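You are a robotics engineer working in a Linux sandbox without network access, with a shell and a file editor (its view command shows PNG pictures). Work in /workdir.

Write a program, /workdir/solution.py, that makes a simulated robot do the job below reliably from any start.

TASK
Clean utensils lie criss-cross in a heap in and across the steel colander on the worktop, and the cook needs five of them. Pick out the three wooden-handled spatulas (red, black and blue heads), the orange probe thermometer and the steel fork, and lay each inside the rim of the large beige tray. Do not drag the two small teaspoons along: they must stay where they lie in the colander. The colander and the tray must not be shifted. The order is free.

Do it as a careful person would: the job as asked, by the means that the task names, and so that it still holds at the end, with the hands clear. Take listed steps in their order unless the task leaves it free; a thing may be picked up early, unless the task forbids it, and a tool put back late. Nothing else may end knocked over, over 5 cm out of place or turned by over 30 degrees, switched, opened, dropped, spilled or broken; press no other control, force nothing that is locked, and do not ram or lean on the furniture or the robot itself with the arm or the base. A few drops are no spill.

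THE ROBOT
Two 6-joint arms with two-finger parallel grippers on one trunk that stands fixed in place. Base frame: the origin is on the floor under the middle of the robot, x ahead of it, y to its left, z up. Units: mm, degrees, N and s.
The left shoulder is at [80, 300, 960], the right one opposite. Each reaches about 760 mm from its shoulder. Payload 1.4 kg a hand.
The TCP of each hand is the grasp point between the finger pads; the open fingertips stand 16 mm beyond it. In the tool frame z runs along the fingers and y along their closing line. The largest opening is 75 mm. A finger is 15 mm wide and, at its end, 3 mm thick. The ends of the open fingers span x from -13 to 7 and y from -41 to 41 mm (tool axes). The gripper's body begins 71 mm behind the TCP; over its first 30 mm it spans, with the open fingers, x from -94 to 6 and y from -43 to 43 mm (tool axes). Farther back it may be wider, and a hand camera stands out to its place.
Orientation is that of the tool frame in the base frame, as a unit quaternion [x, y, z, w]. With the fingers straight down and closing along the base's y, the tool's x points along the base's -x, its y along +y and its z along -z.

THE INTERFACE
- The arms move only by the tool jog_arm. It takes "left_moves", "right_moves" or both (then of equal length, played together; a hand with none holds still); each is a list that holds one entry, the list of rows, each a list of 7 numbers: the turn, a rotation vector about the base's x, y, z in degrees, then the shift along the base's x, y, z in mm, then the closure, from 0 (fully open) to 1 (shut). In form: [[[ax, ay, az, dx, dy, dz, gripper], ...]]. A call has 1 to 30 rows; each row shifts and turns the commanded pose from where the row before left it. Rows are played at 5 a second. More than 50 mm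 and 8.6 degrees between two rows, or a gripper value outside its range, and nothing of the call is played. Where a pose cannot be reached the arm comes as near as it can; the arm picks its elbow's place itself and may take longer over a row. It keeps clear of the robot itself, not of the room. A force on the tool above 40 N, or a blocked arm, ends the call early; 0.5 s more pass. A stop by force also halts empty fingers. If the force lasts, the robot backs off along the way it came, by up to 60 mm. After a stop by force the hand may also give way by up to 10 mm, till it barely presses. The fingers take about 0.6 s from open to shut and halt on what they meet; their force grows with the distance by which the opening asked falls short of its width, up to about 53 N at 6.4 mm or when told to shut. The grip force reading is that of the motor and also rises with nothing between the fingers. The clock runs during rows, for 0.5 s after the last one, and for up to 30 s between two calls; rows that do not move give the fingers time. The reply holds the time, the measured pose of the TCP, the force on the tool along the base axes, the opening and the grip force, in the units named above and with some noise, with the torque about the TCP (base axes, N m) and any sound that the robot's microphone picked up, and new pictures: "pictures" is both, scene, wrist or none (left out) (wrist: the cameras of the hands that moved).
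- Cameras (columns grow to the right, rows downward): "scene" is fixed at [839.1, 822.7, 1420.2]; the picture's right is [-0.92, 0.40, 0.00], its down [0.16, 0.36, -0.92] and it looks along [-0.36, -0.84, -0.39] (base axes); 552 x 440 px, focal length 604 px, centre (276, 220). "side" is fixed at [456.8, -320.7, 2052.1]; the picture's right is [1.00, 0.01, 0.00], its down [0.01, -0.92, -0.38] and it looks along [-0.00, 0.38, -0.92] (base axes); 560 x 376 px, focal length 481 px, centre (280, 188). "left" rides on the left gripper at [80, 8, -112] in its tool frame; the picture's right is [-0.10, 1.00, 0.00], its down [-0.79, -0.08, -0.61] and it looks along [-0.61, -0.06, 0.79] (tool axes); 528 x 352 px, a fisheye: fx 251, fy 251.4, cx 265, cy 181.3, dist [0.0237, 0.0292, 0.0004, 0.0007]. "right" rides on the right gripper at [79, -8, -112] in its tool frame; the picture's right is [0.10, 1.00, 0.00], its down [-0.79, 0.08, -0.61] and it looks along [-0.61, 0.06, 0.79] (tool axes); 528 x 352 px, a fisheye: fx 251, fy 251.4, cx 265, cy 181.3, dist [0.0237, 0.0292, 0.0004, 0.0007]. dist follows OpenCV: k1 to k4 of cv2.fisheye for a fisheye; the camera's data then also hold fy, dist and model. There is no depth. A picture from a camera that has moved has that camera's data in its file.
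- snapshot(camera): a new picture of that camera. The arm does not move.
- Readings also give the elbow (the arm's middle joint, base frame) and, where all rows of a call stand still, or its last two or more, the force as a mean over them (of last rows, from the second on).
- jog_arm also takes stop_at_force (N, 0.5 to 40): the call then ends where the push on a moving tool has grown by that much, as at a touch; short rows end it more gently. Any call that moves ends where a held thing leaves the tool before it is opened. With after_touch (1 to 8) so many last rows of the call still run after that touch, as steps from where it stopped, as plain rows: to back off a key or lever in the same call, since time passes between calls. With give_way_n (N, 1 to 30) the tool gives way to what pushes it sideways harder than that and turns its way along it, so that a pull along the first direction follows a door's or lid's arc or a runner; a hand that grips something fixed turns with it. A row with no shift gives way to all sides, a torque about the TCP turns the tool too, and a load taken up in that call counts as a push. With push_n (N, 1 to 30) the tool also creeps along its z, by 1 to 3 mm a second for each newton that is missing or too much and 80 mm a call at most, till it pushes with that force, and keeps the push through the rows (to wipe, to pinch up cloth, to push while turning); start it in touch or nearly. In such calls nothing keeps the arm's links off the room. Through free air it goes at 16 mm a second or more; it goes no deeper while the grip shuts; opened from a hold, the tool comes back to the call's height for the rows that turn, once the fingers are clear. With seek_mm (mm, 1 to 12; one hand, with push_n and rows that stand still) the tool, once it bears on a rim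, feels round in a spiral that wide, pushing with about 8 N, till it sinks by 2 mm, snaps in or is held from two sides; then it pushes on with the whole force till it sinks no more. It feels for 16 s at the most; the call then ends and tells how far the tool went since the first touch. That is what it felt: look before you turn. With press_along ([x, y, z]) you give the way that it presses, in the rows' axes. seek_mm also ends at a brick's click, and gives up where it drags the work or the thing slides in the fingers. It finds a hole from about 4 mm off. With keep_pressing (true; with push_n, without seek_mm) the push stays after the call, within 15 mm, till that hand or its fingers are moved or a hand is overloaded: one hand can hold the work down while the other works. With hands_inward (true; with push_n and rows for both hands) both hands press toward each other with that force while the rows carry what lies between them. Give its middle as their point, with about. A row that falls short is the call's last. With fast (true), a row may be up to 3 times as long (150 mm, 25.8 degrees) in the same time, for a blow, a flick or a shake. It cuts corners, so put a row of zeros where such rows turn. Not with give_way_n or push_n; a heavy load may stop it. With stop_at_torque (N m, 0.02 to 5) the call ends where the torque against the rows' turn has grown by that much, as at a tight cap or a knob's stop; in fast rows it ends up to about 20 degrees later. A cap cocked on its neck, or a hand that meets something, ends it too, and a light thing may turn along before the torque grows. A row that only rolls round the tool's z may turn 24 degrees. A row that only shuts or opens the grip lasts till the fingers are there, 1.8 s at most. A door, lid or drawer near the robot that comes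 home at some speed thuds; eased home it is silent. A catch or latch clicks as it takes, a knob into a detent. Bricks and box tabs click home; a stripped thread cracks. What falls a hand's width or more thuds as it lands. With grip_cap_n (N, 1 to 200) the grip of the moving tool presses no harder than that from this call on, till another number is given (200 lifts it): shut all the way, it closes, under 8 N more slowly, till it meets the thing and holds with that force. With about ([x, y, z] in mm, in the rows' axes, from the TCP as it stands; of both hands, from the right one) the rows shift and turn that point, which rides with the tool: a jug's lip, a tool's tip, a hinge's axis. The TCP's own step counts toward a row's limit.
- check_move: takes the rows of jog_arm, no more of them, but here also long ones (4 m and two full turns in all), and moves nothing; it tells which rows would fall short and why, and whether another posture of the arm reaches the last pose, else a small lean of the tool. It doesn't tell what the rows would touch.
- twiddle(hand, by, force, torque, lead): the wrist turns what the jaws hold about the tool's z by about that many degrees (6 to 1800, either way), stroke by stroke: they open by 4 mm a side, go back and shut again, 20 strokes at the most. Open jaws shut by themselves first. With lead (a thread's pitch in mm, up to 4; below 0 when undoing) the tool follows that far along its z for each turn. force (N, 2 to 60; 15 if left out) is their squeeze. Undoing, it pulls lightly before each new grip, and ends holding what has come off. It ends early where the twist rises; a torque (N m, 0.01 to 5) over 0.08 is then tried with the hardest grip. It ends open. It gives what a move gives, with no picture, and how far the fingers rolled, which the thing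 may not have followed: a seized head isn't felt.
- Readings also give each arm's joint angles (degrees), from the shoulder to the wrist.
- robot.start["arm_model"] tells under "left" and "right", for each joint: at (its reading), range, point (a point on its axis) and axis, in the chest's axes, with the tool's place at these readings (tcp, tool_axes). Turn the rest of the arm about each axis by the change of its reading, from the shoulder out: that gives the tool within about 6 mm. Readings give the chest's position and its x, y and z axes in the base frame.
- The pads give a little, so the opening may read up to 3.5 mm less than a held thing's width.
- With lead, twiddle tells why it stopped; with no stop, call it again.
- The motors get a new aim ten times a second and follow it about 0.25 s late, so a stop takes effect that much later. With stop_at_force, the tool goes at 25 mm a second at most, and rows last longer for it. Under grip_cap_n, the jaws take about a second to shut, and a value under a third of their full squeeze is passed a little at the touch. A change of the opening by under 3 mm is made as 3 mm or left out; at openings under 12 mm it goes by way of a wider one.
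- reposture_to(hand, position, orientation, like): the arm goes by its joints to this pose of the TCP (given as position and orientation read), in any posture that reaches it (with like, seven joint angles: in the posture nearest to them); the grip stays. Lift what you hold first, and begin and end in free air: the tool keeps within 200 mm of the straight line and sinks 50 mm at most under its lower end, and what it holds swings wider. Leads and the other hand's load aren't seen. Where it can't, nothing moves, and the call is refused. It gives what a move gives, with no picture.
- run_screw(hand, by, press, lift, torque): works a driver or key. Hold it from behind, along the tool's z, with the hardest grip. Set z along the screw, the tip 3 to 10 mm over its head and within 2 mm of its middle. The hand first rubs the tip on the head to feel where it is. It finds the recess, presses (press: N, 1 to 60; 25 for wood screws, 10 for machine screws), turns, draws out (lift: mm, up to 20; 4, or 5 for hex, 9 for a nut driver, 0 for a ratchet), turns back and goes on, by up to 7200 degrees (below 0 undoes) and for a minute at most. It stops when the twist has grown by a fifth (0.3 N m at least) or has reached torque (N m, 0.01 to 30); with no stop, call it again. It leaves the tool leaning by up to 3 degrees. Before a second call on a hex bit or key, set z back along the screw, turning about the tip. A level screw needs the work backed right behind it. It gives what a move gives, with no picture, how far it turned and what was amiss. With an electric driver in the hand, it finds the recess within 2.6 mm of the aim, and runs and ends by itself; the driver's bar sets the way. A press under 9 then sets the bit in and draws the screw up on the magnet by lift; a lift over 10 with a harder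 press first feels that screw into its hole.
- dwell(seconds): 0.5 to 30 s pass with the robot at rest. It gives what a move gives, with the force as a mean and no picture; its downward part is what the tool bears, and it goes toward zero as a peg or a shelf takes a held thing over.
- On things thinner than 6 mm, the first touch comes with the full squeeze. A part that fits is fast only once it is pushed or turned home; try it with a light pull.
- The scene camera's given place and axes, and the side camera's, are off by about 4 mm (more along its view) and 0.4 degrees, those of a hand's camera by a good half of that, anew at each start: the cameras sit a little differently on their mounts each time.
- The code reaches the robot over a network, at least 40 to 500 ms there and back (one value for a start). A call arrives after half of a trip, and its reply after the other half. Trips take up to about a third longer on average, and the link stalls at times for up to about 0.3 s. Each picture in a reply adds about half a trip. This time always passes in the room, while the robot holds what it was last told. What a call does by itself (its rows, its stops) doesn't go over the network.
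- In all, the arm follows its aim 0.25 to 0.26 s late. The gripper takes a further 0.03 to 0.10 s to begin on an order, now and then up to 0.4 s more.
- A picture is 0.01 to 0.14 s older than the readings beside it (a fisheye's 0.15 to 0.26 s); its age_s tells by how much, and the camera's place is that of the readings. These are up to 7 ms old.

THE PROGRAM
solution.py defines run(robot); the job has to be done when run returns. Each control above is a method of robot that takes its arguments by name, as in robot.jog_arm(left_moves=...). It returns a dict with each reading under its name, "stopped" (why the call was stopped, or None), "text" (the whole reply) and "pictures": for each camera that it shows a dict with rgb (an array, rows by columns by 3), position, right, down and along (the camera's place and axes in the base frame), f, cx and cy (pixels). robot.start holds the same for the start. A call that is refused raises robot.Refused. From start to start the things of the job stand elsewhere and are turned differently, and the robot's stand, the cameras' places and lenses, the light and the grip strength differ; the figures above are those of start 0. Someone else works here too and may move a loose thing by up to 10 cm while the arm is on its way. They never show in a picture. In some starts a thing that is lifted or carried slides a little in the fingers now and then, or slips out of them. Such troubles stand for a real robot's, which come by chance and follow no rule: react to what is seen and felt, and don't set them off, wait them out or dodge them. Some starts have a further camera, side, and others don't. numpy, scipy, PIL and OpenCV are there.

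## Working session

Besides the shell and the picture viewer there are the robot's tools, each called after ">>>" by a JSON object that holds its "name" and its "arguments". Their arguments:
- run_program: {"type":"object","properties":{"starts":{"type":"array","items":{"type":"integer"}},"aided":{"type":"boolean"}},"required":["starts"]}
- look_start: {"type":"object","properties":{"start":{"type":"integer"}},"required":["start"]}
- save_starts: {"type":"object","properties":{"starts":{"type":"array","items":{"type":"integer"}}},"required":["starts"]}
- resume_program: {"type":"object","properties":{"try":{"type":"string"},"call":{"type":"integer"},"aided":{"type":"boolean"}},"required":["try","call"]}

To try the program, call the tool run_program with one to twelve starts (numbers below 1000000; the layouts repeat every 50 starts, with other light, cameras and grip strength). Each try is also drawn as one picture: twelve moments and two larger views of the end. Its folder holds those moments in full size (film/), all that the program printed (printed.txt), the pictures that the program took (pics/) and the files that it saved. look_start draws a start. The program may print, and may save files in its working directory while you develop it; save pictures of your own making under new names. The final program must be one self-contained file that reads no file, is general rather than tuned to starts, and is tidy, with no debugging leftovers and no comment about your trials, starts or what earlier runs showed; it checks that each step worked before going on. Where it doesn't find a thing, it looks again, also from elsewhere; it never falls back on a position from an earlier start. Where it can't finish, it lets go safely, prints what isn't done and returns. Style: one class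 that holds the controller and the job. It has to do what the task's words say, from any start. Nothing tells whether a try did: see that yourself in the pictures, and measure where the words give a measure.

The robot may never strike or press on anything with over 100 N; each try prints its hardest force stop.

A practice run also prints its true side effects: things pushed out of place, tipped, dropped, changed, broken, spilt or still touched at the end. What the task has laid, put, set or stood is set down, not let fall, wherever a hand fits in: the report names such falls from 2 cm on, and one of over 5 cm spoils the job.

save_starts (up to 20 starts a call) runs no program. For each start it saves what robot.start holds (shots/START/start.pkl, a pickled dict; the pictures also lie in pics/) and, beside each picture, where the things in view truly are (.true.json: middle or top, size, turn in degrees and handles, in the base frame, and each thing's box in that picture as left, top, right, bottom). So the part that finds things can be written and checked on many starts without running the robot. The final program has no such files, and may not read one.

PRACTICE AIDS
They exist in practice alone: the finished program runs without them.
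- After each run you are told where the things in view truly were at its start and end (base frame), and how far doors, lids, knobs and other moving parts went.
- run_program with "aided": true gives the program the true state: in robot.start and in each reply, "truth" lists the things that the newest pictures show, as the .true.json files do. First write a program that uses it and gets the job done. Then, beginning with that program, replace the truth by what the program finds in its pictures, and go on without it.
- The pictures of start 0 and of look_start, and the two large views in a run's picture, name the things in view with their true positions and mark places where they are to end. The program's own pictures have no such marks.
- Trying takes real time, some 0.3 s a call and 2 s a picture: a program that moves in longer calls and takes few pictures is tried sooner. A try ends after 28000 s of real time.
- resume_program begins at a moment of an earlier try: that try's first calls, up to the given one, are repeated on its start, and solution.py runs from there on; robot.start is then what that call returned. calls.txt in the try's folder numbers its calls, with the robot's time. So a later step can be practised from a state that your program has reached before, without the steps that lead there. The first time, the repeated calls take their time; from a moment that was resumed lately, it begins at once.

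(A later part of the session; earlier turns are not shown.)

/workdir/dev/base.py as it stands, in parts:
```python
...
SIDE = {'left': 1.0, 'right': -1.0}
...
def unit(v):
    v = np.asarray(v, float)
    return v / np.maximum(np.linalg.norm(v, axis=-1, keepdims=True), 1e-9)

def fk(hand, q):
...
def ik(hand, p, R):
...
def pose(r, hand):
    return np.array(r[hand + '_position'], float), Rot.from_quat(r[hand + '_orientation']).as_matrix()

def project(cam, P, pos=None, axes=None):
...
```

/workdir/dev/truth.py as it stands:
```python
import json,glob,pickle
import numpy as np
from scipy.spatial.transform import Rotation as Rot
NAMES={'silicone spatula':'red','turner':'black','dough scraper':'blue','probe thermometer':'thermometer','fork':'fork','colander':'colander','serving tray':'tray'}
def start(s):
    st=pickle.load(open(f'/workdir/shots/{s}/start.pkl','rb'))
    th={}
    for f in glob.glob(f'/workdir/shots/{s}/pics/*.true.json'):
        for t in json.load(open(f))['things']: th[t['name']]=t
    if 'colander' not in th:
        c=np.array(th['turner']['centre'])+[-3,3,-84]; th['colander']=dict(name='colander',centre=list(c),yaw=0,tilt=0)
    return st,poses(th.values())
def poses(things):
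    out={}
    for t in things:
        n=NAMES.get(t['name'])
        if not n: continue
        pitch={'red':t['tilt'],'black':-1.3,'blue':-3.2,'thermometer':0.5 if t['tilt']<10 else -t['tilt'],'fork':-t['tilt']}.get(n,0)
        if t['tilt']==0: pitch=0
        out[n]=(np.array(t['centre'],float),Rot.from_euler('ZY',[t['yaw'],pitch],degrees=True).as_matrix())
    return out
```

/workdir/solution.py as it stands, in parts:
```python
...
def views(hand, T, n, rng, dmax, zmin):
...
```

View /workdir/dev/v.png

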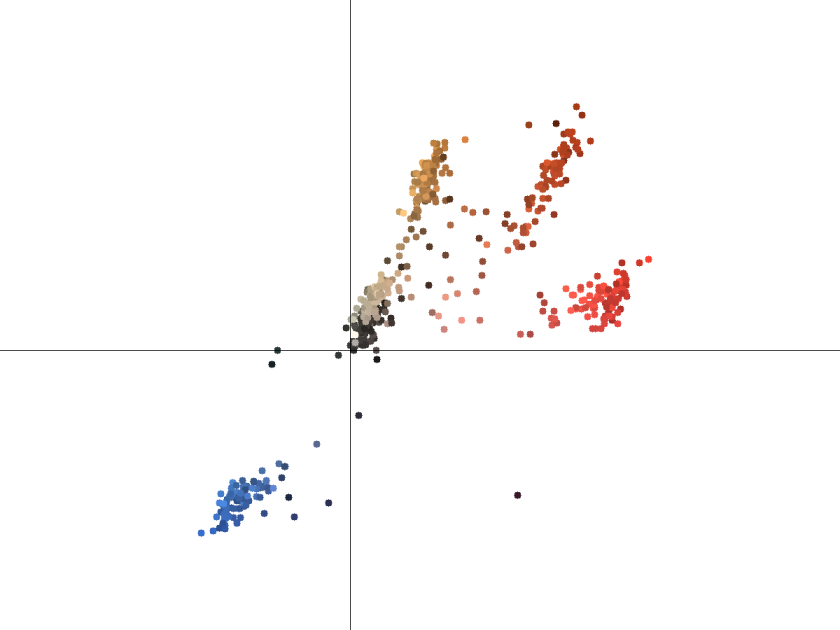

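```bash
cd /workdir && cat > dev/fit.py <<'E'
import sys; sys.path.insert(0,'/workdir/dev')
from base import *
import truth
from types import SimpleNamespace as NS
np.set_printoptions(precision=2,suppress=True,linewidth=170)
CHROMA={'red':(1.0,0.03,.22),'blue':(-.55,-.58,.22),'wood':(.25,.41,.13),'orange':(.76,.42,.18)}
SH=dict(hx1=62,hw=9,hz=5,hc=3,he=3.5, gx0=60,gw=30,gz0=-3,gz1=3,gc=11,ge=2,
        tx1=0,tw=17,tz0=-9,tz1=5,tc=6,te=3, ro=118,ri=110,rz=62.5,rt=3, yc=25,yt=2,yw=3)
def parts(name,S):
    if name in('red','blue','black'):
        return [('wood',-145,S['hx1'],S['hw'],-S['hz'],S['hz'],S['hc'],S['he']),(name,S['gx0'],145,S['gw'],S['gz0'],S['gz1'],S['gc'],S['ge'])]
    if name=='thermometer': return [('orange',-110,S['tx1'],S['tw'],S['tz0'],S['tz1'],S['tc'],S['te'])]
    if name=='colander': return [('rim',-S['ro'],S['ro'],S['ro'],S['rz']-S['rt'],S['rz'],S['ro'],S['rt']/2),('hole',-S['ri'],S['ri'],S['ri'],S['rz']-S['rt'],S['rz']-S['rt']+.01,S['ri'],0)]
    if name=='tray': return [('tray',-175,175,137.5,14-S['yt'],14,S['yc'],S['yt']/2)]
    return []
CNT={'wood':(30,3,0),'orange':(16,4,1),'rim':(0,0,20),'hole':(0,0,20),'tray':(22,17,3)}
def outline(part):
    kind,x0,x1,hw,z0,z1,c,e=part
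    nx,ny,nc=CNT.get(kind,(9,6,2))
    P=[];N=[]
    cs=[(x1-c,hw-c),(x0+c,hw-c),(x0+c,c-hw),(x1-c,c-hw)]
    for k in range(4):
        a=(k+(np.arange(nc)+.5)/max(nc,1))*np.pi/2; n=np.stack([np.cos(a),np.sin(a)],-1)
        P.append(cs[k]+c*n);N.append(n)
        m=nx if k%2==0 else ny
        t=((np.arange(m)+.5)/max(m,1))[:,None]; n=np.array([np.cos((k+1)*np.pi/2),np.sin((k+1)*np.pi/2)])
        P.append(np.array(cs[k])*(1-t)+np.array(cs[(k+1)%4])*t+c*n);N.append(np.tile(n,(m,1)))
    z=lambda a:np.c_[np.vstack(a),np.zeros(sum(map(len,a)))]
    return z(P),z(N)
def silhouette(part,eye):
    kind,x0,x1,hw,z0,z1,c,e=part
    P,N=outline(part); P=P+[0,0,(z0+z1)/2]
    v=eye-P; nv=(N*v).sum(1); sg=np.where(v[:,2]>=0,1,-1)
    m=unit(N*np.abs(v[:,2:])+np.outer(-nv*sg,[0,0,1]))
    P=P+e*(m-N)+np.outer(np.sign(m[:,2])*((z1-z0)/2-e),[0,0,1])
    return P,m
def inside(part,Q,grow=0):
    kind,x0,x1,hw,z0,z1,c,e=part
    d=np.abs(Q[...,:2]-[(x0+x1)/2,0])-[(x1-x0)/2-c,hw-c]
    return np.linalg.norm(np.maximum(d,0),axis=-1)+np.minimum(d.max(-1),0)-c<grow
GM=np.zeros((352,528),np.uint8)
cv2.fillPoly(GM,[np.array([[203,150],[193,152],[165,200],[112,250],[115,275],[155,335],[175,352],[375,352],[395,310],[433,262],[400,205],[365,180],[333,140],[322,143],[331,258],[265,262],[265,285],[213,285],[212,160]])],1)
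def mkview(cam,name):
    v=NS(cam=cam,name=name); im=cam['rgb'].astype(np.float32); v.img=cv2.GaussianBlur(im,(0,0),.6)
    l=np.log(v.img+8); ch=np.stack([l[...,0]-l[...,1],l[...,1]-l[...,2]],-1)
    br=v.img.min(-1); sel=(br>np.percentile(br,70))&(v.img.max(-1)<250)&(np.abs(ch).max(-1)<.3)
    v.white=np.median(ch[sel],0); ch=ch-v.white*0.8; v.ch=ch
    v.like={k:np.exp(-.5*(np.square(ch-c[:2]).sum(-1)/c[2]**2)**2/4).astype(np.float32) for k,c in CHROMA.items()}
    v.like['black']=(np.exp(-.5*np.square(ch).sum(-1)/.15**2)/(1+np.exp((v.img.max(-1)-115)/15))).astype(np.float32)
    v.p0=np.array(cam['position']); u,s,w=np.linalg.svd(np.stack([cam['right'],cam['down'],cam['along']],-1)); v.R0=u@w
    v.p=v.p0.copy(); v.R=v.R0.copy()
    v.ok=np.ones(im.shape[:2],np.float32)
    if name in SIDE:
        v.ok[(GM if name=='left' else np.roll(GM,-3,1))>0]=0; v.ok=cv2.erode(v.ok,np.ones((7,7)))
    return v
def samp(im,uv):
    sh=uv.shape[:-1]; uv=uv.reshape(-1,uv.shape[-2],2).astype(np.float32)-0.5
    return cv2.remap(im,uv[...,0],uv[...,1],cv2.INTER_LINEAR,borderValue=0).reshape(sh+im.shape[2:])
def pr(v,P): return project(v.cam,P,v.p,v.R)
def hidden(v,W,objs,S,own):
    h=np.zeros(len(W),bool)
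    for n,(p,R) in objs.items():
        for k,part in enumerate(parts(n,S)):
            if part[0] in('hole','tray') or (n,k)==own: continue
            e=(v.p-p)@R; Q=(W-p)@R; z=(part[4]+part[5])/2
            t=(z-e[2])/(Q[:,2]-e[2]+1e-9); X=e+t[:,None]*(Q-e); dist=np.linalg.norm(Q-e,axis=1)
            if part[0]=='rim':
                if n!=own[0]: h|=(t>0)&(t<1)&(np.hypot(*X[:,:2].T)>108)&((np.hypot(*Q[:,:2].T)<118)|(np.hypot(*X[:,:2].T)<120))|((t>0)&(t<1)&(np.hypot(*X[:,:2].T)<120)&(np.hypot(*Q[:,:2].T)>125))
                if own[0]=='tray':
                    for zz,rr in((30,112),(0,100),(-30,75),(-55,55)):
                        t=(zz-e[2])/(Q[:,2]-e[2]); X=e+t[:,None]*(Q-e); h|=(t>0)&(t<1)&(np.hypot(*X[:,:2].T)<rr+5)
            elif n==own[0]: h|=inside(part,Q,1.5)
            else: h|=(t>0)&(t<1)&inside(part,X,4)
    return h
def measure(v,objs,S,L,names=None):
    out=[]
    for n,(p,R) in objs.items():
        if names and n not in names: continue
        for k,part in enumerate(parts(n,S)):
            P,m=silhouette(part,(v.p-p)@R); W=p+P@R.T
            uv=pr(v,W); nn=unit(pr(v,W+m@R.T*.2)-uv)
            ok=(samp(v.ok,uv[None])[0]>.99)&~hidden(v,W,objs,S,(n,k))&((W-v.p)@v.R[:,2]>20)
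            if not ok.any(): continue
            idx=np.nonzero(ok)[0]; uv=uv[ok];nn=nn[ok]; s=np.arange(-L-2,L+2.01,.5); tt=nn[:,::-1]*[1,-1]
            g=uv[:,None]+s[None,:,None]*nn[:,None]
            prof=sum(samp(v.img,g+tt[:,None]*a) for a in(-1.2,0,1.2))/3
            gr=np.linalg.norm(prof[:,2:]-prof[:,:-2],axis=-1)[:,2:-2]
            c=gr[:,1:-1]; pk=(c>=gr[:,:-2])&(c>gr[:,2:])
            off=s[4:-4]+.25*(gr[:,2:]-gr[:,:-2])/np.maximum(2*c-gr[:,2:]-gr[:,:-2],1e-3)*pk
            r=pk*c**2/(c**2+15**2)*(samp(v.ok,g)[:,4:-4]>.99)
            if part[0] in v.like:
                lk=samp(v.like[part[0]],g); r=r*(np.clip(lk[:,:-8]-lk[:,8:]*(part[0]!='black'),0,1))
            out.append(NS(n=n,k=k,idx=idx,uv=uv,nn=nn,off=off,r=r,W=W[ok],kind=part[0]))
    return out
def coarse(v,objs,S,rng):
    W=[];K=[]
    for n in('red','blue','black','thermometer'):
        if n not in objs: continue
        p,R=objs[n]
        for part in parts(n,S):
            if part[0]=='black': continue
            x=np.linspace(part[1]+5,part[2]-5,14); y=np.tile([-.6,.6],7)*part[3]
            W.append(p+np.c_[x,y,0*x]@R.T);K.append(part[0])
    mu=np.zeros(6); sd=np.array([6,6,6,.07,.07,.07]); s0=sd.copy()
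    for b in(8,6,4,3,2,1.5,1):
        maps={k:cv2.GaussianBlur(v.like[k]*v.ok,(0,0),b) for k in set(K)}
        D=mu+sd*rng.standard_normal((500,6)); Rs=Rot.from_rotvec(D[:,3:]).as_matrix()@v.R0
        sc=-.15*np.square(D/s0).sum(1)
        for w,k in zip(W,K): sc=sc+samp(maps[k],project(v.cam,w[None],(v.p0+D[:,:3])[:,None],Rs)).sum(1)
        el=D[np.argsort(-sc)[:30]]; mu=el.mean(0); sd=el.std(0)*1.2+s0*.03
    v.p=v.p0+mu[:3]; v.R=Rot.from_rotvec(mu[3:]).as_matrix()@v.R0
def bundle(views,objs,S,sig,osd,skeys=(),prior=None):
    names=list(objs); nv=len(views); n=6*nv+6*len(names)+len(skeys); prior=prior or dict(objs)
    for sg in sig:
        H=np.zeros((n,n)); g=np.zeros(n); stat={}
        for i,v in enumerate(views):
            sd=np.array([10,10,10,.08,.08,.08]) if v.name in SIDE else np.array([5,5,5,.007,.007,.007])
            e=np.r_[v.p-v.p0,Rot.from_matrix(v.R@v.R0.T).as_rotvec()]; a=np.arange(6*i,6*i+6)
            H[a,a]+=1/sd**2; g[a]-=e/sd**2; v.conf=0;v.cnt=1e-6
            for m in measure(v,objs,S,int(2.5*sg+1)):
                w=m.r*np.exp(-.5*(m.off/sg)**2); ws=w.sum(1); t=(w*m.off).sum(1)/(ws+1e-9); cf=ws/(ws+.3)
                G=np.stack([((pr(v,m.W+d*.1)-m.uv)*m.nn).sum(1)*10 for d in np.eye(3)],-1)
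                p,R=objs[m.n]; j=6*nv+6*names.index(m.n)
                J=[-G,-np.cross(m.W-v.p,G),G,np.cross(m.W-p,G)]; eye=(v.p-p)@R
                for k in skeys:
                    S2=dict(S);S2[k]+=.05; a0=parts(m.n,S)[m.k]; a1=parts(m.n,S2)[m.k]
                    J.append(np.zeros((len(G),1)) if a0==a1 else (((silhouette(a1,eye)[0][m.idx]@R.T+p-m.W)*G).sum(1)*20)[:,None])
                J=np.hstack(J); ix=np.r_[a,j:j+6,n-len(skeys):n].astype(int); wt=cf/max(sg,1)**2
                H[np.ix_(ix,ix)]+=J.T@(J*wt[:,None]); g[ix]+=J.T@(wt*t)
                s=stat.setdefault(m.kind,np.zeros(4)); s+=[len(t),cf.sum(),(cf*t).sum(),(cf*t*t).sum()]; v.conf+=cf.sum();v.cnt+=len(cf)
        for k,nm in enumerate(names):
            a=np.arange(6)+6*nv+6*k; sd=osd(nm); e=np.r_[objs[nm][0]-prior[nm][0],Rot.from_matrix(objs[nm][1]@prior[nm][1].T).as_rotvec()]
            H[a,a]+=1/sd**2; g[a]-=e/sd**2
        a=np.arange(n-len(skeys),n); H[a,a]+=1.0
        d=np.linalg.solve(H,g)
        for i,v in enumerate(views): v.p=v.p+d[6*i:6*i+3]; v.R=Rot.from_rotvec(d[6*i+3:6*i+6]).as_matrix()@v.R
        for k,nm in enumerate(names):
            e=d[6*nv+6*k:][:6]; objs[nm]=(objs[nm][0]+e[:3],Rot.from_rotvec(e[3:]).as_matrix()@objs[nm][1])
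        for k,key in enumerate(skeys): S[key]+=d[n-len(skeys)+k]
    return {k:(int(s[0]),round(s[1]/s[0],2),round(s[2]/s[1],2),round(np.sqrt(s[3]/s[1]),2)) for k,s in stat.items()},np.linalg.inv(H)
def draw(v,objs,S,z=2):
    im=cv2.resize((255*(v.cam['rgb'][...,::-1]/255)**.75).astype(np.uint8),None,fx=z,fy=z,interpolation=cv2.INTER_CUBIC)
    for m in measure(v,objs,S,2):
        for u,c in zip(m.uv,m.r.max(1)): cv2.circle(im,tuple(np.round((u*z-.5)*8).astype(int)),10,(0,255,0) if c>.3 else (255,0,255),-1,cv2.LINE_AA,3)
    return im
def grid(ims,nc):
    h=max(i.shape[0] for i in ims); w=max(i.shape[1] for i in ims)
    ims=[cv2.copyMakeBorder(i,0,h-i.shape[0],0,w-i.shape[1],0) for i in ims]; ims+=[ims[0]*0]*(-len(ims)%nc)
    return np.vstack([np.hstack(ims[i:i+nc]) for i in range(0,len(ims),nc)])
E
cat > dev/cal1.py <<'E'
from fit import *
S=dict(SH); rng=np.random.default_rng(0)
for run in sys.argv[1:]:
    L=pickle.load(open(f'/workdir/runs/{run}/log.pkl','rb'))
    objs=truth.poses(L[0][2]['truth']); objs.pop('fork'); prior=dict(objs); views=[]
    for t,c,r in L:
        if t=='still' and np.abs(truth.poses(r['truth']).get('red',prior['red'])[0]-prior['red'][0]).max()<2:
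            v=mkview(r['pictures'][c[0]],c[0]); v.r=r; v.cmd=c; coarse(v,objs,S,rng); views.append(v)
    for cn in('scene','side'): views.append(mkview(L[0][2]['pictures'][cn],cn))
    tight=lambda n:np.array([.3,.3,.3,.002,.002,.002])
    loose=lambda n:np.array([.2,.2,.2,.0005,.0005,.0005]) if n in('colander','tray') else np.array([.5,.5,.5,.05,.05,.05])
    print(bundle(views,objs,S,[4,3,2.5,2],tight,prior=prior)[0])
    print(bundle(views,objs,S,[2,1.5,1.5,1.2,1,1,1,1],loose,list(S),prior=prior)[0])
    print({k:round(float(x),1) for k,x in S.items()})
    for n,(p,R) in objs.items(): print(n,p-prior[n][0],Rot.from_matrix(R).as_euler('ZYX',degrees=True))
    out=[]
    for v in views:
        print(v.name,round(v.conf/v.cnt,2),v.p-v.p0,np.degrees(Rot.from_matrix(v.R@v.R0.T).as_rotvec())) if run==sys.argv[1] else 0
        if v.name in SIDE: out.append((v.name,v.p0,v.R0,v.p,v.R,{k:x for k,x in v.r.items() if k!='pictures'},v.cmd,v.conf/v.cnt))
    pickle.dump((out,objs,S),open(f'/workdir/dev/cal_{run}.pkl','wb'))
    if run==sys.argv[1]: cv2.imwrite('/workdir/dev/v.png',grid([draw(v,objs,S)[:520,100:900] for v in views[3::7][:4]],2))
E
cd dev && time python3 cal1.py 005_start12
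```

```text
{'wood': (4419, np.float64(0.53), np.float64(-0.01), np.float64(0.94)), 'red': (942, np.float64(0.68), np.float64(-0.23), np.float64(0.75)), 'tray': (1050, np.float64(0.64), np.float64(-0.13), np.float64(1.09)), 'black': (875, np.float64(0.6), np.float64(-0.12), np.float64(0.83)), 'blue': (657, np.float64(0.58), np.float64(-1.05), np.float64(1.7)), 'orange': (799, np.float64(0.5), np.float64(0.15), np.float64(0.95)), 'rim': (1377, np.float64(0.73), np.float64(0.04), np.float64(0.65)), 'hole': (1307, np.float64(0.62), np.float64(0.82), np.float64(1.24))}
{'wood': (4422, np.float64(0.52), np.float64(-0.01), np.float64(0.38)), 'red': (986, np.float64(0.63), np.float64(-0.07), np.float64(0.48)), 'tray': (1062, np.float64(0.69), np.float64(-0.08), np.float64(0.35)), 'black': (878, np.float64(0.54), np.float64(0.08), np.float64(0.44)), 'blue': (661, np.float64(0.64), np.float64(-0.0), np.float64(0.43)), 'orange': (787, np.float64(0.5), np.float64(-0.01), np.float64(0.36)), 'rim': (1395, np.float64(0.67), np.float64(-0.01), np.float64(0.49)), 'hole': (1320, np.float64(0.63), np.float64(0.01), np.float64(0.44))}
{'hx1': 62.6, 'hw': 8.9, 'hz': 4.9, 'hc': 2.6, 'he': 3.7, 'gx0': 59.8, 'gw': 29.9, 'gz0': -4.5, 'gz1': 1.9, 'gc': 13.6, 'ge': 2.8, 'tx1': -2.1, 'tw': 16.2, 'tz0': -8.3, 'tz1': 8.9, 'tc': 9.1, 'te': 2.1, 'ro': 119.4, 'ri': 113.0, 'rz': 64.5, 'rt': 6.1, 'yc': 30.3, 'yt': 1.9, 'yw': 3.0}
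red [-0.56  0.38  0.74] [39.55 13.08 -1.05]
tray [-0.05 -0.24 -0.09] [-0.   -0.01  0.02]
black [0.01 0.27 0.52] [130.34   0.81   1.62]
blue [ 0.37  0.7  -0.38] [79.96  2.89  0.76]
thermometer [0.1  0.38 0.03] [39.48 -0.62  0.3 ]
colander [-0.01 -0.08  0.  ] [-0.  0. -0.]
left 0.5 [ 1.04 -5.95 -2.7 ] [-2.55  3.89  2.53]
left 0.49 [ 3.32 -4.    0.44] [-1.64  4.09  1.81]
left 0.55 [ 9.07  0.44 -6.85] [-0.81  3.48  2.31]
left 0.58 [ 10.32   0.71 -10.04] [-0.42  3.08  0.6 ]
left 0.61 [11.49  0.05  0.61] [-3.49  4.84  1.37]
left 0.56 [10.23 -0.89  4.8 ] [-3.73  5.26  1.28]
left 0.55 [12.47  0.35  5.63] [-4.29  4.8   1.77]
left 0.55 [13.85  1.26  2.58] [-3.36  4.65  2.9 ]
left 0.6 [17.94  9.98  3.09] [-5.1   4.91  1.55]
left 0.56 [12.18  3.68  8.67] [-5.33  4.8   0.8 ]
left 0.58 [11.49  4.77  8.1 ] [-4.51  5.48  0.57]
left 0.49 [ 0.32 -3.28  7.86] [-3.28  5.76  1.95]
left 0.54 [ -7.26   0.7  -17.7 ] [-4.38  4.11  2.35]
left 0.52 [  1.09   4.56 -22.64] [-3.35  5.09  0.93]
left 0.56 [  4.1    9.42 -18.78] [-1.98  3.83  1.54]
left 0.59 [  9.47  15.61 -11.07] [-0.86  2.16  2.62]
left 0.59 [ 12.12  13.62 -11.94] [-0.93  2.07  1.62]
left 0.49 [  5.34   7.37 -11.05] [-0.42  2.9   1.42]
left 0.47 [12.    0.79 -9.18] [0.92 2.01 1.02]
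left 0.52 [  0.97   3.81 -10.97] [-1.88  2.73  1.18]
left 0.54 [ -0.87   5.57 -10.24] [-1.18  2.61  2.23]
left 0.61 [ 14.94  15.46 -10.59] [-0.46  2.13  1.99]
right 0.64 [-3.28 -6.89  4.16] [1.66 2.18 0.44]
right 0.61 [-0.63 -4.36 -2.93] [0.06 2.52 1.62]
right 0.64 [-4.37 -6.85  2.09] [0.69 2.14 2.  ]
right 0.63 [ 5.55 -4.41 -8.95] [0.4  2.43 1.01]
right 0.64 [  3.88  -2.26 -10.28] [0.94 2.56 0.52]
right 0.65 [  7.23  -1.62 -10.14] [0.19 2.49 0.89]
right 0.66 [ 11.07  -0.89 -10.59] [-0.42  1.85  1.62]
right 0.65 [ 3.96  2.45 -9.67] [-0.12  1.76  1.91]
scene 0.64 [-5.12  3.49  1.87] [-0.27  0.17  0.23]
side 0.68 [1.55 3.24 3.1 ] [-0.38 -0.13  0.18]
real	0m11.515s
user	0m11.129s
sys	0m0.486s
```

View /workdir/dev/v.png

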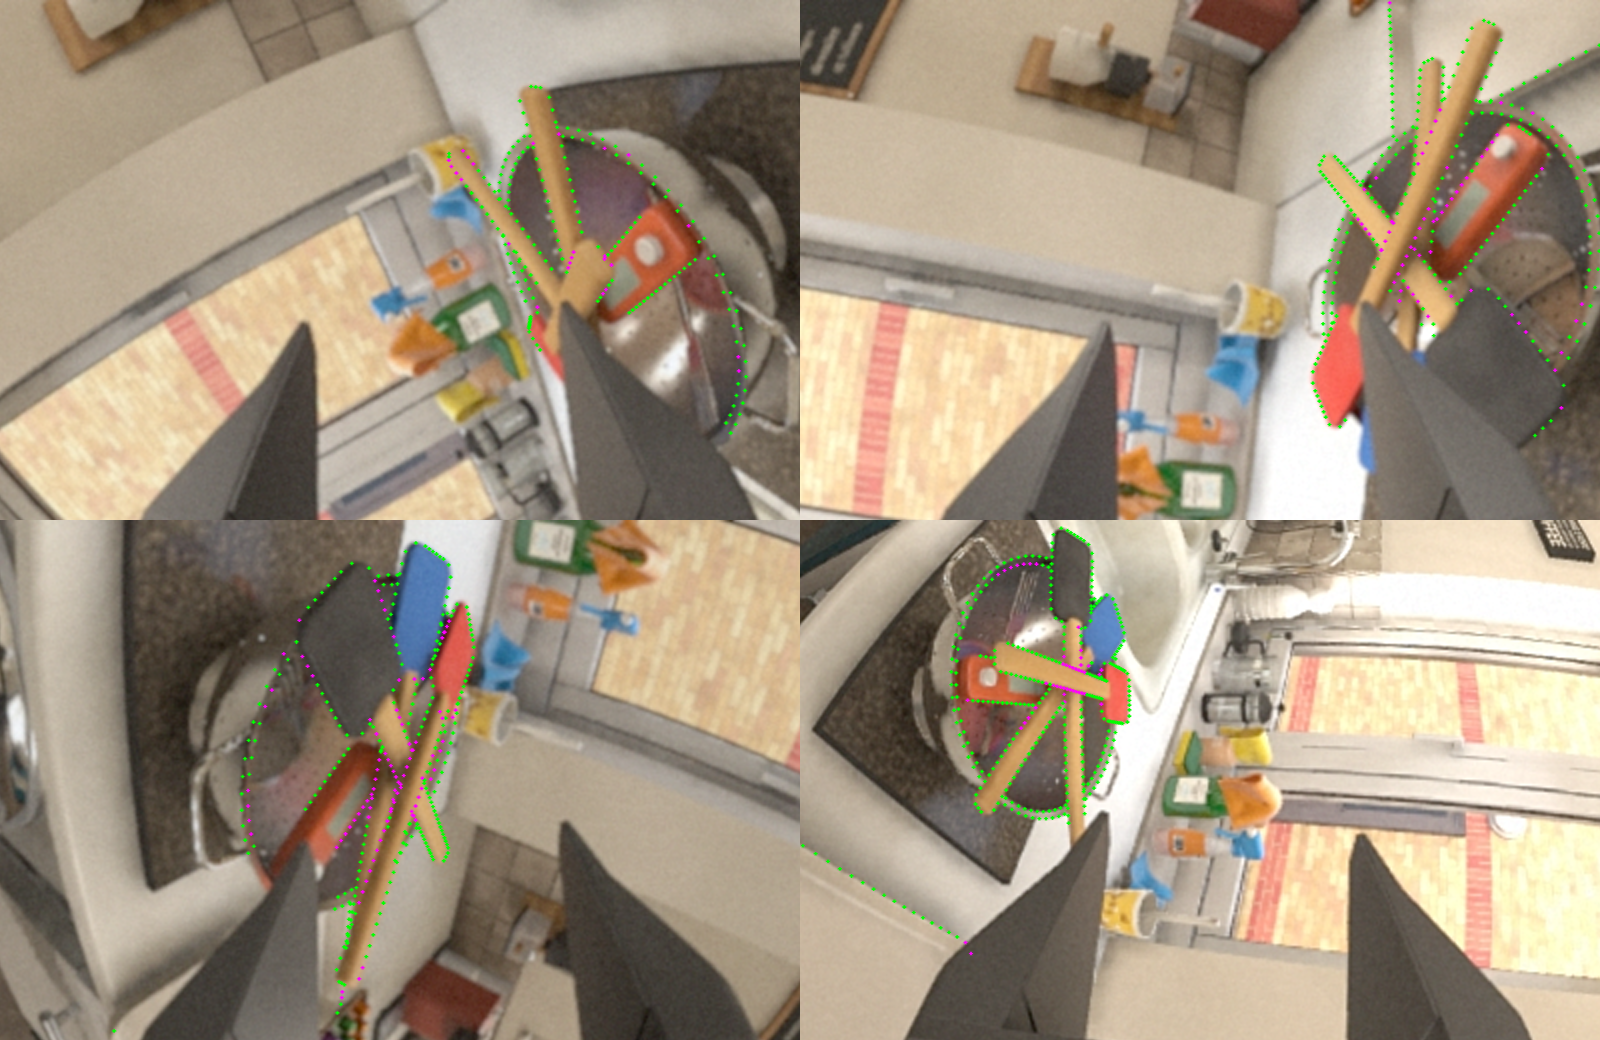

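```bash
cd /workdir/dev && sed -i "s/'black':-1.3,'blue':-3.2/'black':0.9,'blue':2.9/" truth.py && sed -i "s/^SH=dict(hx1.*/SH=dict(hx1=62,hw=9,hz=5,hc=3,he=3.7, gx0=60,gw=30,gz0=-4.5,gz1=2,gc=13.6,ge=2.8,/; s/^        tx1=0,tw=17.*/        tx1=-2,tw=16.3,tz0=-8.3,tz1=8.9,tc=9,te=2.1, ro=119.4,ri=113,rz=64.5,rt=6,yc=30,yt=2,yw=3)/" fit.py && sed -i 's/ if run==sys.argv\[1\] else 0/ if 0 else 0/; s/print(bundle(\(.*\))\[0\])/bundle(\1)/' cal1.py && python3 cal1.py 005_start12 005_start102 005_start205 004_start0 2>&1 | grep "hx1" ; cat > cal2.py <<'E'
from fit import *
from scipy.optimize import least_squares
def load(run,hand):
    out,objs,S=pickle.load(open(f'/workdir/dev/cal_{run}.pkl','rb'))
    D=[]
    for name,p0,R0,p,R,r,cmd,cf in out:
        if name!=hand or cf<.42: continue
        tp,tR=pose(r,hand); mp=(p0-tp)@tR; mR=tR.T@R0
        D.append(NS(q=ik(hand,tp,tR)[0],qc=ik(hand,cmd[1],cmd[2])[0],mp=mp,mR=mR,p=p,R=R,tp=tp,tR=tR))
    return D
if __name__=='__main__':
  for run in sys.argv[1:]:
    D=load(run,'left')
    print(run,np.mean([d.mp for d in D],0),np.std([d.mp for d in D],0))
    for d in D:
        R=d.R@d.mR.T; p=d.p-R@d.mp
        print(d.q.round(),'dq',ik('left',p,R)[0]-d.q,'tcp',p-d.tp,'cmd',(d.qc-d.q).round(1))
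E
python3 cal2.py 005_start12
```

```text
{'hx1': 62.1, 'hw': 8.9, 'hz': 4.9, 'hc': 2.5, 'he': 3.9, 'gx0': 59.9, 'gw': 29.9, 'gz0': -4.5, 'gz1': 1.7, 'gc': 13.4, 'ge': 2.3, 'tx1': -2.2, 'tw': 16.2, 'tz0': -8.3, 'tz1': 9.2, 'tc': 9.2, 'te': 2.2, 'ro': 119.4, 'ri': 113.0, 'rz': 64.5, 'rt': 6.0, 'yc': 31.0, 'yt': 1.6, 'yw': 3.0}
{'hx1': 62.1, 'hw': 8.7, 'hz': 5.2, 'hc': 1.1, 'he': 3.5, 'gx0': 60.4, 'gw': 29.9, 'gz0': -4.6, 'gz1': 2.2, 'gc': 13.1, 'ge': 1.8, 'tx1': -2.2, 'tw': 16.6, 'tz0': -7.4, 'tz1': 8.9, 'tc': 9.6, 'te': 1.9, 'ro': 120.0, 'ri': 113.5, 'rz': 64.9, 'rt': 6.0, 'yc': 30.0, 'yt': -0.8, 'yw': 3.0}
{'hx1': 62.1, 'hw': 9.0, 'hz': 4.9, 'hc': 1.5, 'he': 3.9, 'gx0': 60.1, 'gw': 29.6, 'gz0': -4.8, 'gz1': 1.8, 'gc': 12.7, 'ge': 1.9, 'tx1': -1.5, 'tw': 16.5, 'tz0': -8.5, 'tz1': 10.0, 'tc': 9.4, 'te': 3.7, 'ro': 119.4, 'ri': 113.2, 'rz': 64.9, 'rt': 5.9, 'yc': 32.0, 'yt': 1.0, 'yw': 3.0}
{'hx1': 62.1, 'hw': 8.6, 'hz': 5.1, 'hc': 2.1, 'he': 3.3, 'gx0': 60.3, 'gw': 29.6, 'gz0': -5.6, 'gz1': 2.6, 'gc': 12.0, 'ge': 2.8, 'tx1': -1.7, 'tw': 16.2, 'tz0': -9.2, 'tz1': 9.4, 'tc': 9.6, 'te': 3.5, 'ro': 119.7, 'ri': 113.6, 'rz': 65.2, 'rt': 6.6, 'yc': 34.4, 'yt': 0.4, 'yw': 3.0}
005_start12 [  79.68    7.75 -112.61] [0.24 0.31 0.16]
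[ 11. -15.  75.  74.  93.  39.] dq [-0.82  0.63  1.32  1.53 -1.22  3.54] tcp [ -2.28  -1.16 -12.83] cmd [-0.   0.4 -0.5  0.7 -0.1 -0.1]
[ 25. -10.  83.  49. 104.  84.] dq [-1.46  1.51  0.34  1.44 -1.89  2.8 ] tcp [  5.47   2.28 -15.7 ] cmd [ 0.3 -0.4  1.7 -1.5  0.3  0.1]
[ 36. -10.  73.  77. 111.  95.] dq [-1.76  0.76  1.23  1.12 -1.83  2.27] tcp [  2.63   3.99 -13.98] cmd [ 0.1 -0.8  0.5 -0.3  0.4  0.1]
[ 47. -15.  97.  34. 127.  92.] dq [-2.23  1.41  0.49  1.   -2.69  1.83] tcp [  8.98   2.3  -16.89] cmd [ 0.3 -0.7  0.8 -0.8  0.4 -0.3]
[ -0. -10.  87.  44.  64.  90.] dq [-0.07  1.65 -0.15  1.57 -0.78  4.08] tcp [  5.2   -1.15 -10.67] cmd [-0.3  0.8 -0.5  0.  -0.7 -0.2]
[ -8. -15.  86.  57.  49.  77.] dq [ 0.29  1.37  0.06  1.41 -0.67  4.41] tcp [ 4.   -2.58 -6.11] cmd [ 0.  -0.7  0.3  0.1 -0.2 -0.1]
[-15. -15.  91.  61.  47.  80.] dq [ 0.5   1.43 -0.15  1.08 -0.69  4.98] tcp [ 4.78 -2.81 -3.65] cmd [ 0.2 -0.5  1.3 -0.5 -0.2  0.8]
[ -7. -13.  79.  81.  59.  85.] dq [-0.13  1.28  0.12  1.31 -1.    4.47] tcp [ 3.77 -1.18 -4.64] cmd [ 0.6  0.   0.4 -0.1  0.6  0.3]
[-26.   1.  85.  60.  31. 106.] dq [ 0.35  2.04 -1.6   1.19 -0.97  5.81] tcp [ 9.03  1.94 -0.76] cmd [-0.3  0.1  0.7 -0.7 -0.6  0.4]
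[-28.  -4.  86.  51.  28.  78.] dq [ 0.56  1.42 -0.39  0.33 -0.76  6.06] tcp [ 6.84 -0.87 -0.37] cmd [-0.2 -0.7  0.4 -0.3 -0.5 -0.2]
[-20. -10.  98.  30.  28.  86.] dq [-0.06  1.79 -0.79  1.25 -0.74  5.05] tcp [ 6.86  2.27 -2.3 ] cmd [ 0.3 -0.6  0.5 -0.6  0.2  0.3]
[-11.  22.  48.  81.  33.  16.] dq [-0.43  1.39 -0.83  2.22 -1.18  4.25] tcp [-0.65 -0.7  -0.65] cmd [ 0.3  0.   0.4 -0.3  0.4 -0.2]
[-11.   2.  63.  73.  64. -64.] dq [-1.54  0.76  1.42  1.37 -2.08  3.18] tcp [ -5.17   1.91 -16.19] cmd [ 0.  -0.3  0.3 -0.5  0.1 -0.4]
[  4. -16.  92.  39.  68. -67.] dq [-2.16  1.51  0.86  1.38 -2.75  2.92] tcp [  2.07   5.42 -22.12] cmd [ 0.1 -0.2 -0.4  0.1  0.  -0.5]
[ 26.  -3.  65.  60. 104. -78.] dq [-2.74  0.16  1.99  1.01 -2.93  2.25] tcp [  2.72   9.62 -20.86] cmd [-0.1  0.2  0.2  0.1 -0.2 -0.2]
[  42.   -3.   79.   80.  132. -100.] dq [-3.58  0.02  1.46 -0.43 -2.29 -0.06] tcp [  5.1   15.56 -12.3 ] cmd [ 0.2 -0.3  0.   0.5  0.4 -0.4]
[  47.  -12.   95.   57.  139. -100.] dq [-3.76 -0.12  1.78 -1.2  -3.02 -0.5 ] tcp [  8.7   13.83 -13.87] cmd [ 0.5 -0.7  0.7 -0.6  0.6 -0. ]
[ 48. -19.  95.  53. 134. -48.] dq [-3.43 -0.11  1.89  0.24 -3.14  0.68] tcp [  4.61  10.38 -16.43] cmd [ 0.2 -0.5 -0.6  0.1 -0.4  0.3]
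[ 62. -27. 114.  28. 150. -72.] dq [-4.19 -0.73  2.5  -1.34 -4.45 -0.51] tcp [ 11.47   8.42 -14.68] cmd [ 0.3 -0.2  0.8 -0.9  0.3 -0.3]
[ 26.  -6.  73.  66. 126. -22.] dq [-2.33  0.01  1.97  0.52 -2.84  1.57] tcp [ -0.09   5.99 -16.59] cmd [ 0.1  0.3 -0.   0.1  0.1  0.4]
[ 35.  12.  48.  85. 125. -11.] dq [-2.15 -1.15  3.99 -0.37 -1.96  1.75] tcp [ -1.81   9.65 -15.26] cmd [-0.1 -0.5  1.6 -0.8 -0.5 -0.2]
[  51.   30.   44.   78.  140. -105.] dq [-2.69 -0.14  1.63 -0.1  -2.06  0.44] tcp [ 10.56  16.19 -12.31] cmd [ 0.3  1.4 -1.4  0.7  0.6  0.2]
```

```bash
cd /workdir/dev && cat > cal3.py <<'E'
from cal2 import *
from scipy.optimize import minimize
def axes(hand,q):
    p,R,J=fk(hand,q); s=SIDE[hand]; az=-s*np.radians(q[0]); lat=np.array([-np.sin(az),np.cos(az),0]); d=unit(J[3]-J[2]); n=np.cross(lat,d)
    A=np.array([[0,0,-s],lat,lat,lat,-s*n,-s*R[:,2]]); O=np.array([[60,300*s,920],J[0],J[1],J[2],J[3],J[3]])
    C=[(J[0]+J[1])/2,(J[1]+J[2])/2,J[2]+d*30,J[3]-n*15,J[3]+R[:,2]*75]; M=[1.25,.85,.46,.35,.6]
    Mo=np.array([sum(np.cross(C[k]-O[j],[0,0,-9.81*M[k]]) for k in range(max(j-1,0),5))/1000 for j in range(6)])
    F=[np.eye(3),np.stack([np.cross(lat,[0,0,1]),lat,[0,0,1]],-1)]
    for a in(unit(J[1]-J[0]),unit(J[2]-J[1]),d): F.append(np.stack([a,lat,np.cross(a,lat)],-1))
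    F.append(np.stack([R[:,2],n,np.cross(R[:,2],n)],-1)); F.append(R)
    return A,O,Mo,F,p
def design(hand,d,T):
    A,O,Mo,F,p=axes(hand,d.q); tau=(Mo*A).sum(1); G={}
    tw=lambda a,o:np.r_[np.cross(a,T-o),np.degrees(a)]*np.pi/180
    Jq=np.stack([tw(A[j],O[j]) for j in range(6)],-1); qr=np.radians(d.q-[0,0,90,45,90,0])
    G['off']=Jq; G['gain']=Jq*qr; G['h1']=np.hstack([Jq*np.sin(qr),Jq*np.cos(qr)]); G['h2']=np.hstack([Jq*np.sin(2*qr),Jq*np.cos(2*qr)])
    G['sag123']=(Jq*tau)[:,1:3]; G['sag456']=(Jq*tau)[:,3:]; G['lash']=(Jq*np.tanh(tau/.03))[:,1:]; G['fric']=Jq*np.tanh((d.qc-d.q)/.1)
    G['bend']=np.stack([tw(Mo[j]-A[j]*tau[j],O[j]) for j in range(6)],-1)
    G['base']=np.stack([tw(e,O[0]) for e in np.eye(3)[:2]],-1)
    G['tilt']=np.stack([tw(F[j][:,k],O[j]) for j in range(1,6) for k in range(3)],-1)
    G['len']=np.stack([np.r_[F[j][:,k],0,0,0] for j in range(6) for k in range(3)],-1)
    G['mrot']=np.stack([tw(F[6][:,k],d.p) for k in range(3)],-1); G['mpos']=np.vstack([F[6],np.zeros((3,3))])
    return G,Jq
sets=[]
for run in sys.argv[1:]:
    T=pickle.load(open(f'/workdir/dev/cal_{run}.pkl','rb'))[1]['black'][0]
    for hand in SIDE:
        D=load(run,hand)
        if len(D)<4: continue
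        mp=np.mean([d.mp for d in D],0); mR=Rot.from_matrix([d.mR for d in D]).mean().as_matrix()
        Y=[];X=[];N=[]
        for d in D:
            p0=d.tp+d.tR@d.mp; R0=d.tR@d.mR; dR=d.R@R0.T
            Y.append(np.r_[d.p+dR@(T-p0)-T,np.degrees(Rot.from_matrix(dR).as_rotvec())]); G,Jq=design(hand,d,T); X.append(G); N.append(Jq)
        sets.append((run,hand,np.concatenate(Y),{k:np.vstack([x[k] for x in X]) for k in X[0]},N))
keys=list(sets[0][3])+['npos','nrot','njoint']
from scipy.linalg import block_diag
def cov(X,N,sd):
    return sum(sd[k]**2*X[k]@X[k].T for k in X)+block_diag(*[np.diag([sd['npos']**2]*3+[sd['nrot']**2]*3)+sd['njoint']**2*J@J.T for J in N])
def nll(x):
    sd=dict(zip(keys,np.exp(x))); t=0
    for _,_,y,X,N in sets:
        K=cov(X,N,sd); t+=.5*y@np.linalg.solve(K,y)+.5*np.linalg.slogdet(K)[1]
    return t
r=minimize(nll,np.log(np.full(len(keys),.5)),method='L-BFGS-B',bounds=[(-6,3)]*len(keys)); sd=dict(zip(keys,np.exp(r.x)))
print(r.fun,{k:round(float(v),3) for k,v in sd.items()})
for run,hand,y,X,N in sets:
    K=cov(X,N,sd); Ki=np.linalg.inv(K); a=Ki@y
    loo=np.array([np.linalg.solve(Ki[i:i+6,i:i+6],a[i:i+6]) for i in range(0,len(y),6)])
    print(run,hand,len(loo),'loo rms',np.sqrt((loo**2).mean(0)))
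    if len(loo)>15:
      for k in X:
        w=sd[k]**2*X[k].T@a
        if np.abs(w).max()>.15 and len(w)<13: print('    ',k,w)
E
OMP_NUM_THREADS=1 python3 cal3.py 005_start12 005_start102 005_start205 004_start0
```

```text
18.504682894617833 {'off': 1.469, 'gain': 0.025, 'h1': 0.009, 'h2': 0.002, 'sag123': 0.002, 'sag456': 0.819, 'lash': 0.087, 'fric': 0.002, 'bend': 0.045, 'base': 0.722, 'tilt': 0.002, 'len': 3.178, 'mrot': 0.124, 'mpos': 1.581, 'npos': 0.765, 'nrot': 0.133, 'njoint': 0.056}
005_start12 left 22 loo rms [0.75 1.23 0.52 0.1  0.13 0.17]
     off [-0.84  0.38  0.42  2.89 -1.56  3.63]
     sag456 [0.53 0.71 0.  ]
     base [ 0.08 -0.89]
     mpos [ 3.54 -1.14  0.84]
005_start12 right 8 loo rms [1.47 2.03 0.71 0.12 0.14 0.22]
005_start102 left 21 loo rms [1.72 1.28 1.28 0.17 0.25 0.28]
     off [ 0.46  0.29  0.61  1.7   1.63 -1.64]
     sag456 [ 0.27  0.75 -0.  ]
     base [-0.02 -1.47]
     mrot [ 0.06 -0.22  0.02]
     mpos [ 0.69 -0.6   0.94]
005_start205 left 22 loo rms [0.42 1.11 0.5  0.08 0.08 0.15]
     off [ 0.2   0.04 -0.45 -2.4   0.59 -0.31]
     sag456 [0.23 0.1  0.  ]
     base [ 0.11 -0.66]
     mpos [ 0.07  1.15 -0.92]
005_start205 right 8 loo rms [0.84 1.1  0.93 0.12 0.16 0.2 ]
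004_start0 left 7 loo rms [0.96 2.13 0.5  0.26 0.25 0.4 ]
```

```bash
cd /workdir/dev && cat > ortho.py <<'E'
from fit import *
def getviews(run,S):
    L=pickle.load(open(f'/workdir/runs/{run}/log.pkl','rb')); out,objs,_=pickle.load(open(f'/workdir/dev/cal_{run}.pkl','rb')); V=[]
    for name,p0,R0,p,R,r,cmd,cf in out:
        rr=[x[2] for x in L if x[0]=='still' and x[2]['time']==r['time']][0]
        v=mkview(rr['pictures'][name],name); v.p=p; v.R=R; V.append(v)
    return V,objs,L
def ortho(v,o,ex,ey,x0,x1,y0,y1,z=4,gr=10):
    xs=np.arange(x0,x1,1/z); ys=np.arange(y1,y0,-1/z)
    W=o+xs[None,:,None]*ex+ys[:,None,None]*ey
    uv=pr(v,W).astype(np.float32)-.5
    im=cv2.remap((255*(v.cam['rgb'][...,::-1]/255)**.75).astype(np.uint8),uv[...,0],uv[...,1],cv2.INTER_CUBIC)
    for x in range(int(np.ceil(x0/gr))*gr,x1,gr):
        for y in range(int(np.ceil(y0/gr))*gr,y1,gr):
            cv2.circle(im,(int((x-x0)*z),int((y1-y)*z)),1+(x%50==0 and y%50==0),(0,255,0) if x and y else (255,255,0),-1)
    return im
if __name__=='__main__':
    V,objs,L=getviews('005_start205',SH); V2,o2,L2=getviews('005_start12',SH)
    c=objs['colander'][0]; ims=[]
    for s in (1,23,49):
        st,P=truth.start(s); P.pop('fork'); v=mkview(st['pictures']['scene'],'scene')
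        bundle([v],dict(P),dict(SH),[4,3,2,1.5,1,1],lambda n:np.array([.3,.3,.3,.002,.002,.002]))
        d=unit((P['colander'][0]-v.p)*[1,1,0]); im=ortho(v,P['colander'][0],np.cross(d,[0,0,1]),np.array([0,0,1.]),-160,160,-90,100,z=2.8,gr=1000)
        o=P['colander'][0]; ex=np.cross(d,[0,0,1])
        for z in np.linspace(-41,62,14):
            r=55+59*np.sqrt(1-((62-z)/103)**2); a=np.linspace(0,2*np.pi,90); W=o+np.c_[r*np.cos(a),r*np.sin(a),z+0*a]
            t=((o-v.p)@d)/((W-v.p)@d); X=v.p+t[:,None]*(W-v.p)-o; k=np.argsort(np.abs(X@ex))[-8:]
            for x in X[k]: cv2.circle(im,(int((x@ex+160)*2.8),int((100-x[2])*2.8)),1,(0,255,0),-1)
        ims.append(im)
    st,P=truth.start(18); P.pop('fork'); v=mkview(st['pictures']['side'],'side'); bundle([v],dict(P),dict(SH),[4,3,2,1.5,1,1],lambda n:np.array([.3,.3,.3,.002,.002,.002]))
    ims.append(ortho(v,P['tray'][0]-[0,0,11],np.array([1.,0,0]),np.array([0,1.,0]),-200,200,-160,160,z=1.7))
    cv2.imwrite('v.png',grid(ims,2))
    P=truth.poses(L[0][2]['truth']); p,R=P['fork']; ims=[]
    for v in V[:22:3]: ims.append(ortho(v,p,R[:,0],R[:,1],-105,105,-25,25,z=4.4,gr=20))
    p,R=truth.poses(L2[0][2]['truth'])['fork']
    for v in V2[:8:2]: ims.append(ortho(v,p,R[:,0],R[:,1],-105,105,-25,25,z=4.4,gr=20))
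    cv2.imwrite('v2.png',grid(ims,2))
E
python3 ortho.py
```

```text
(no output)
```

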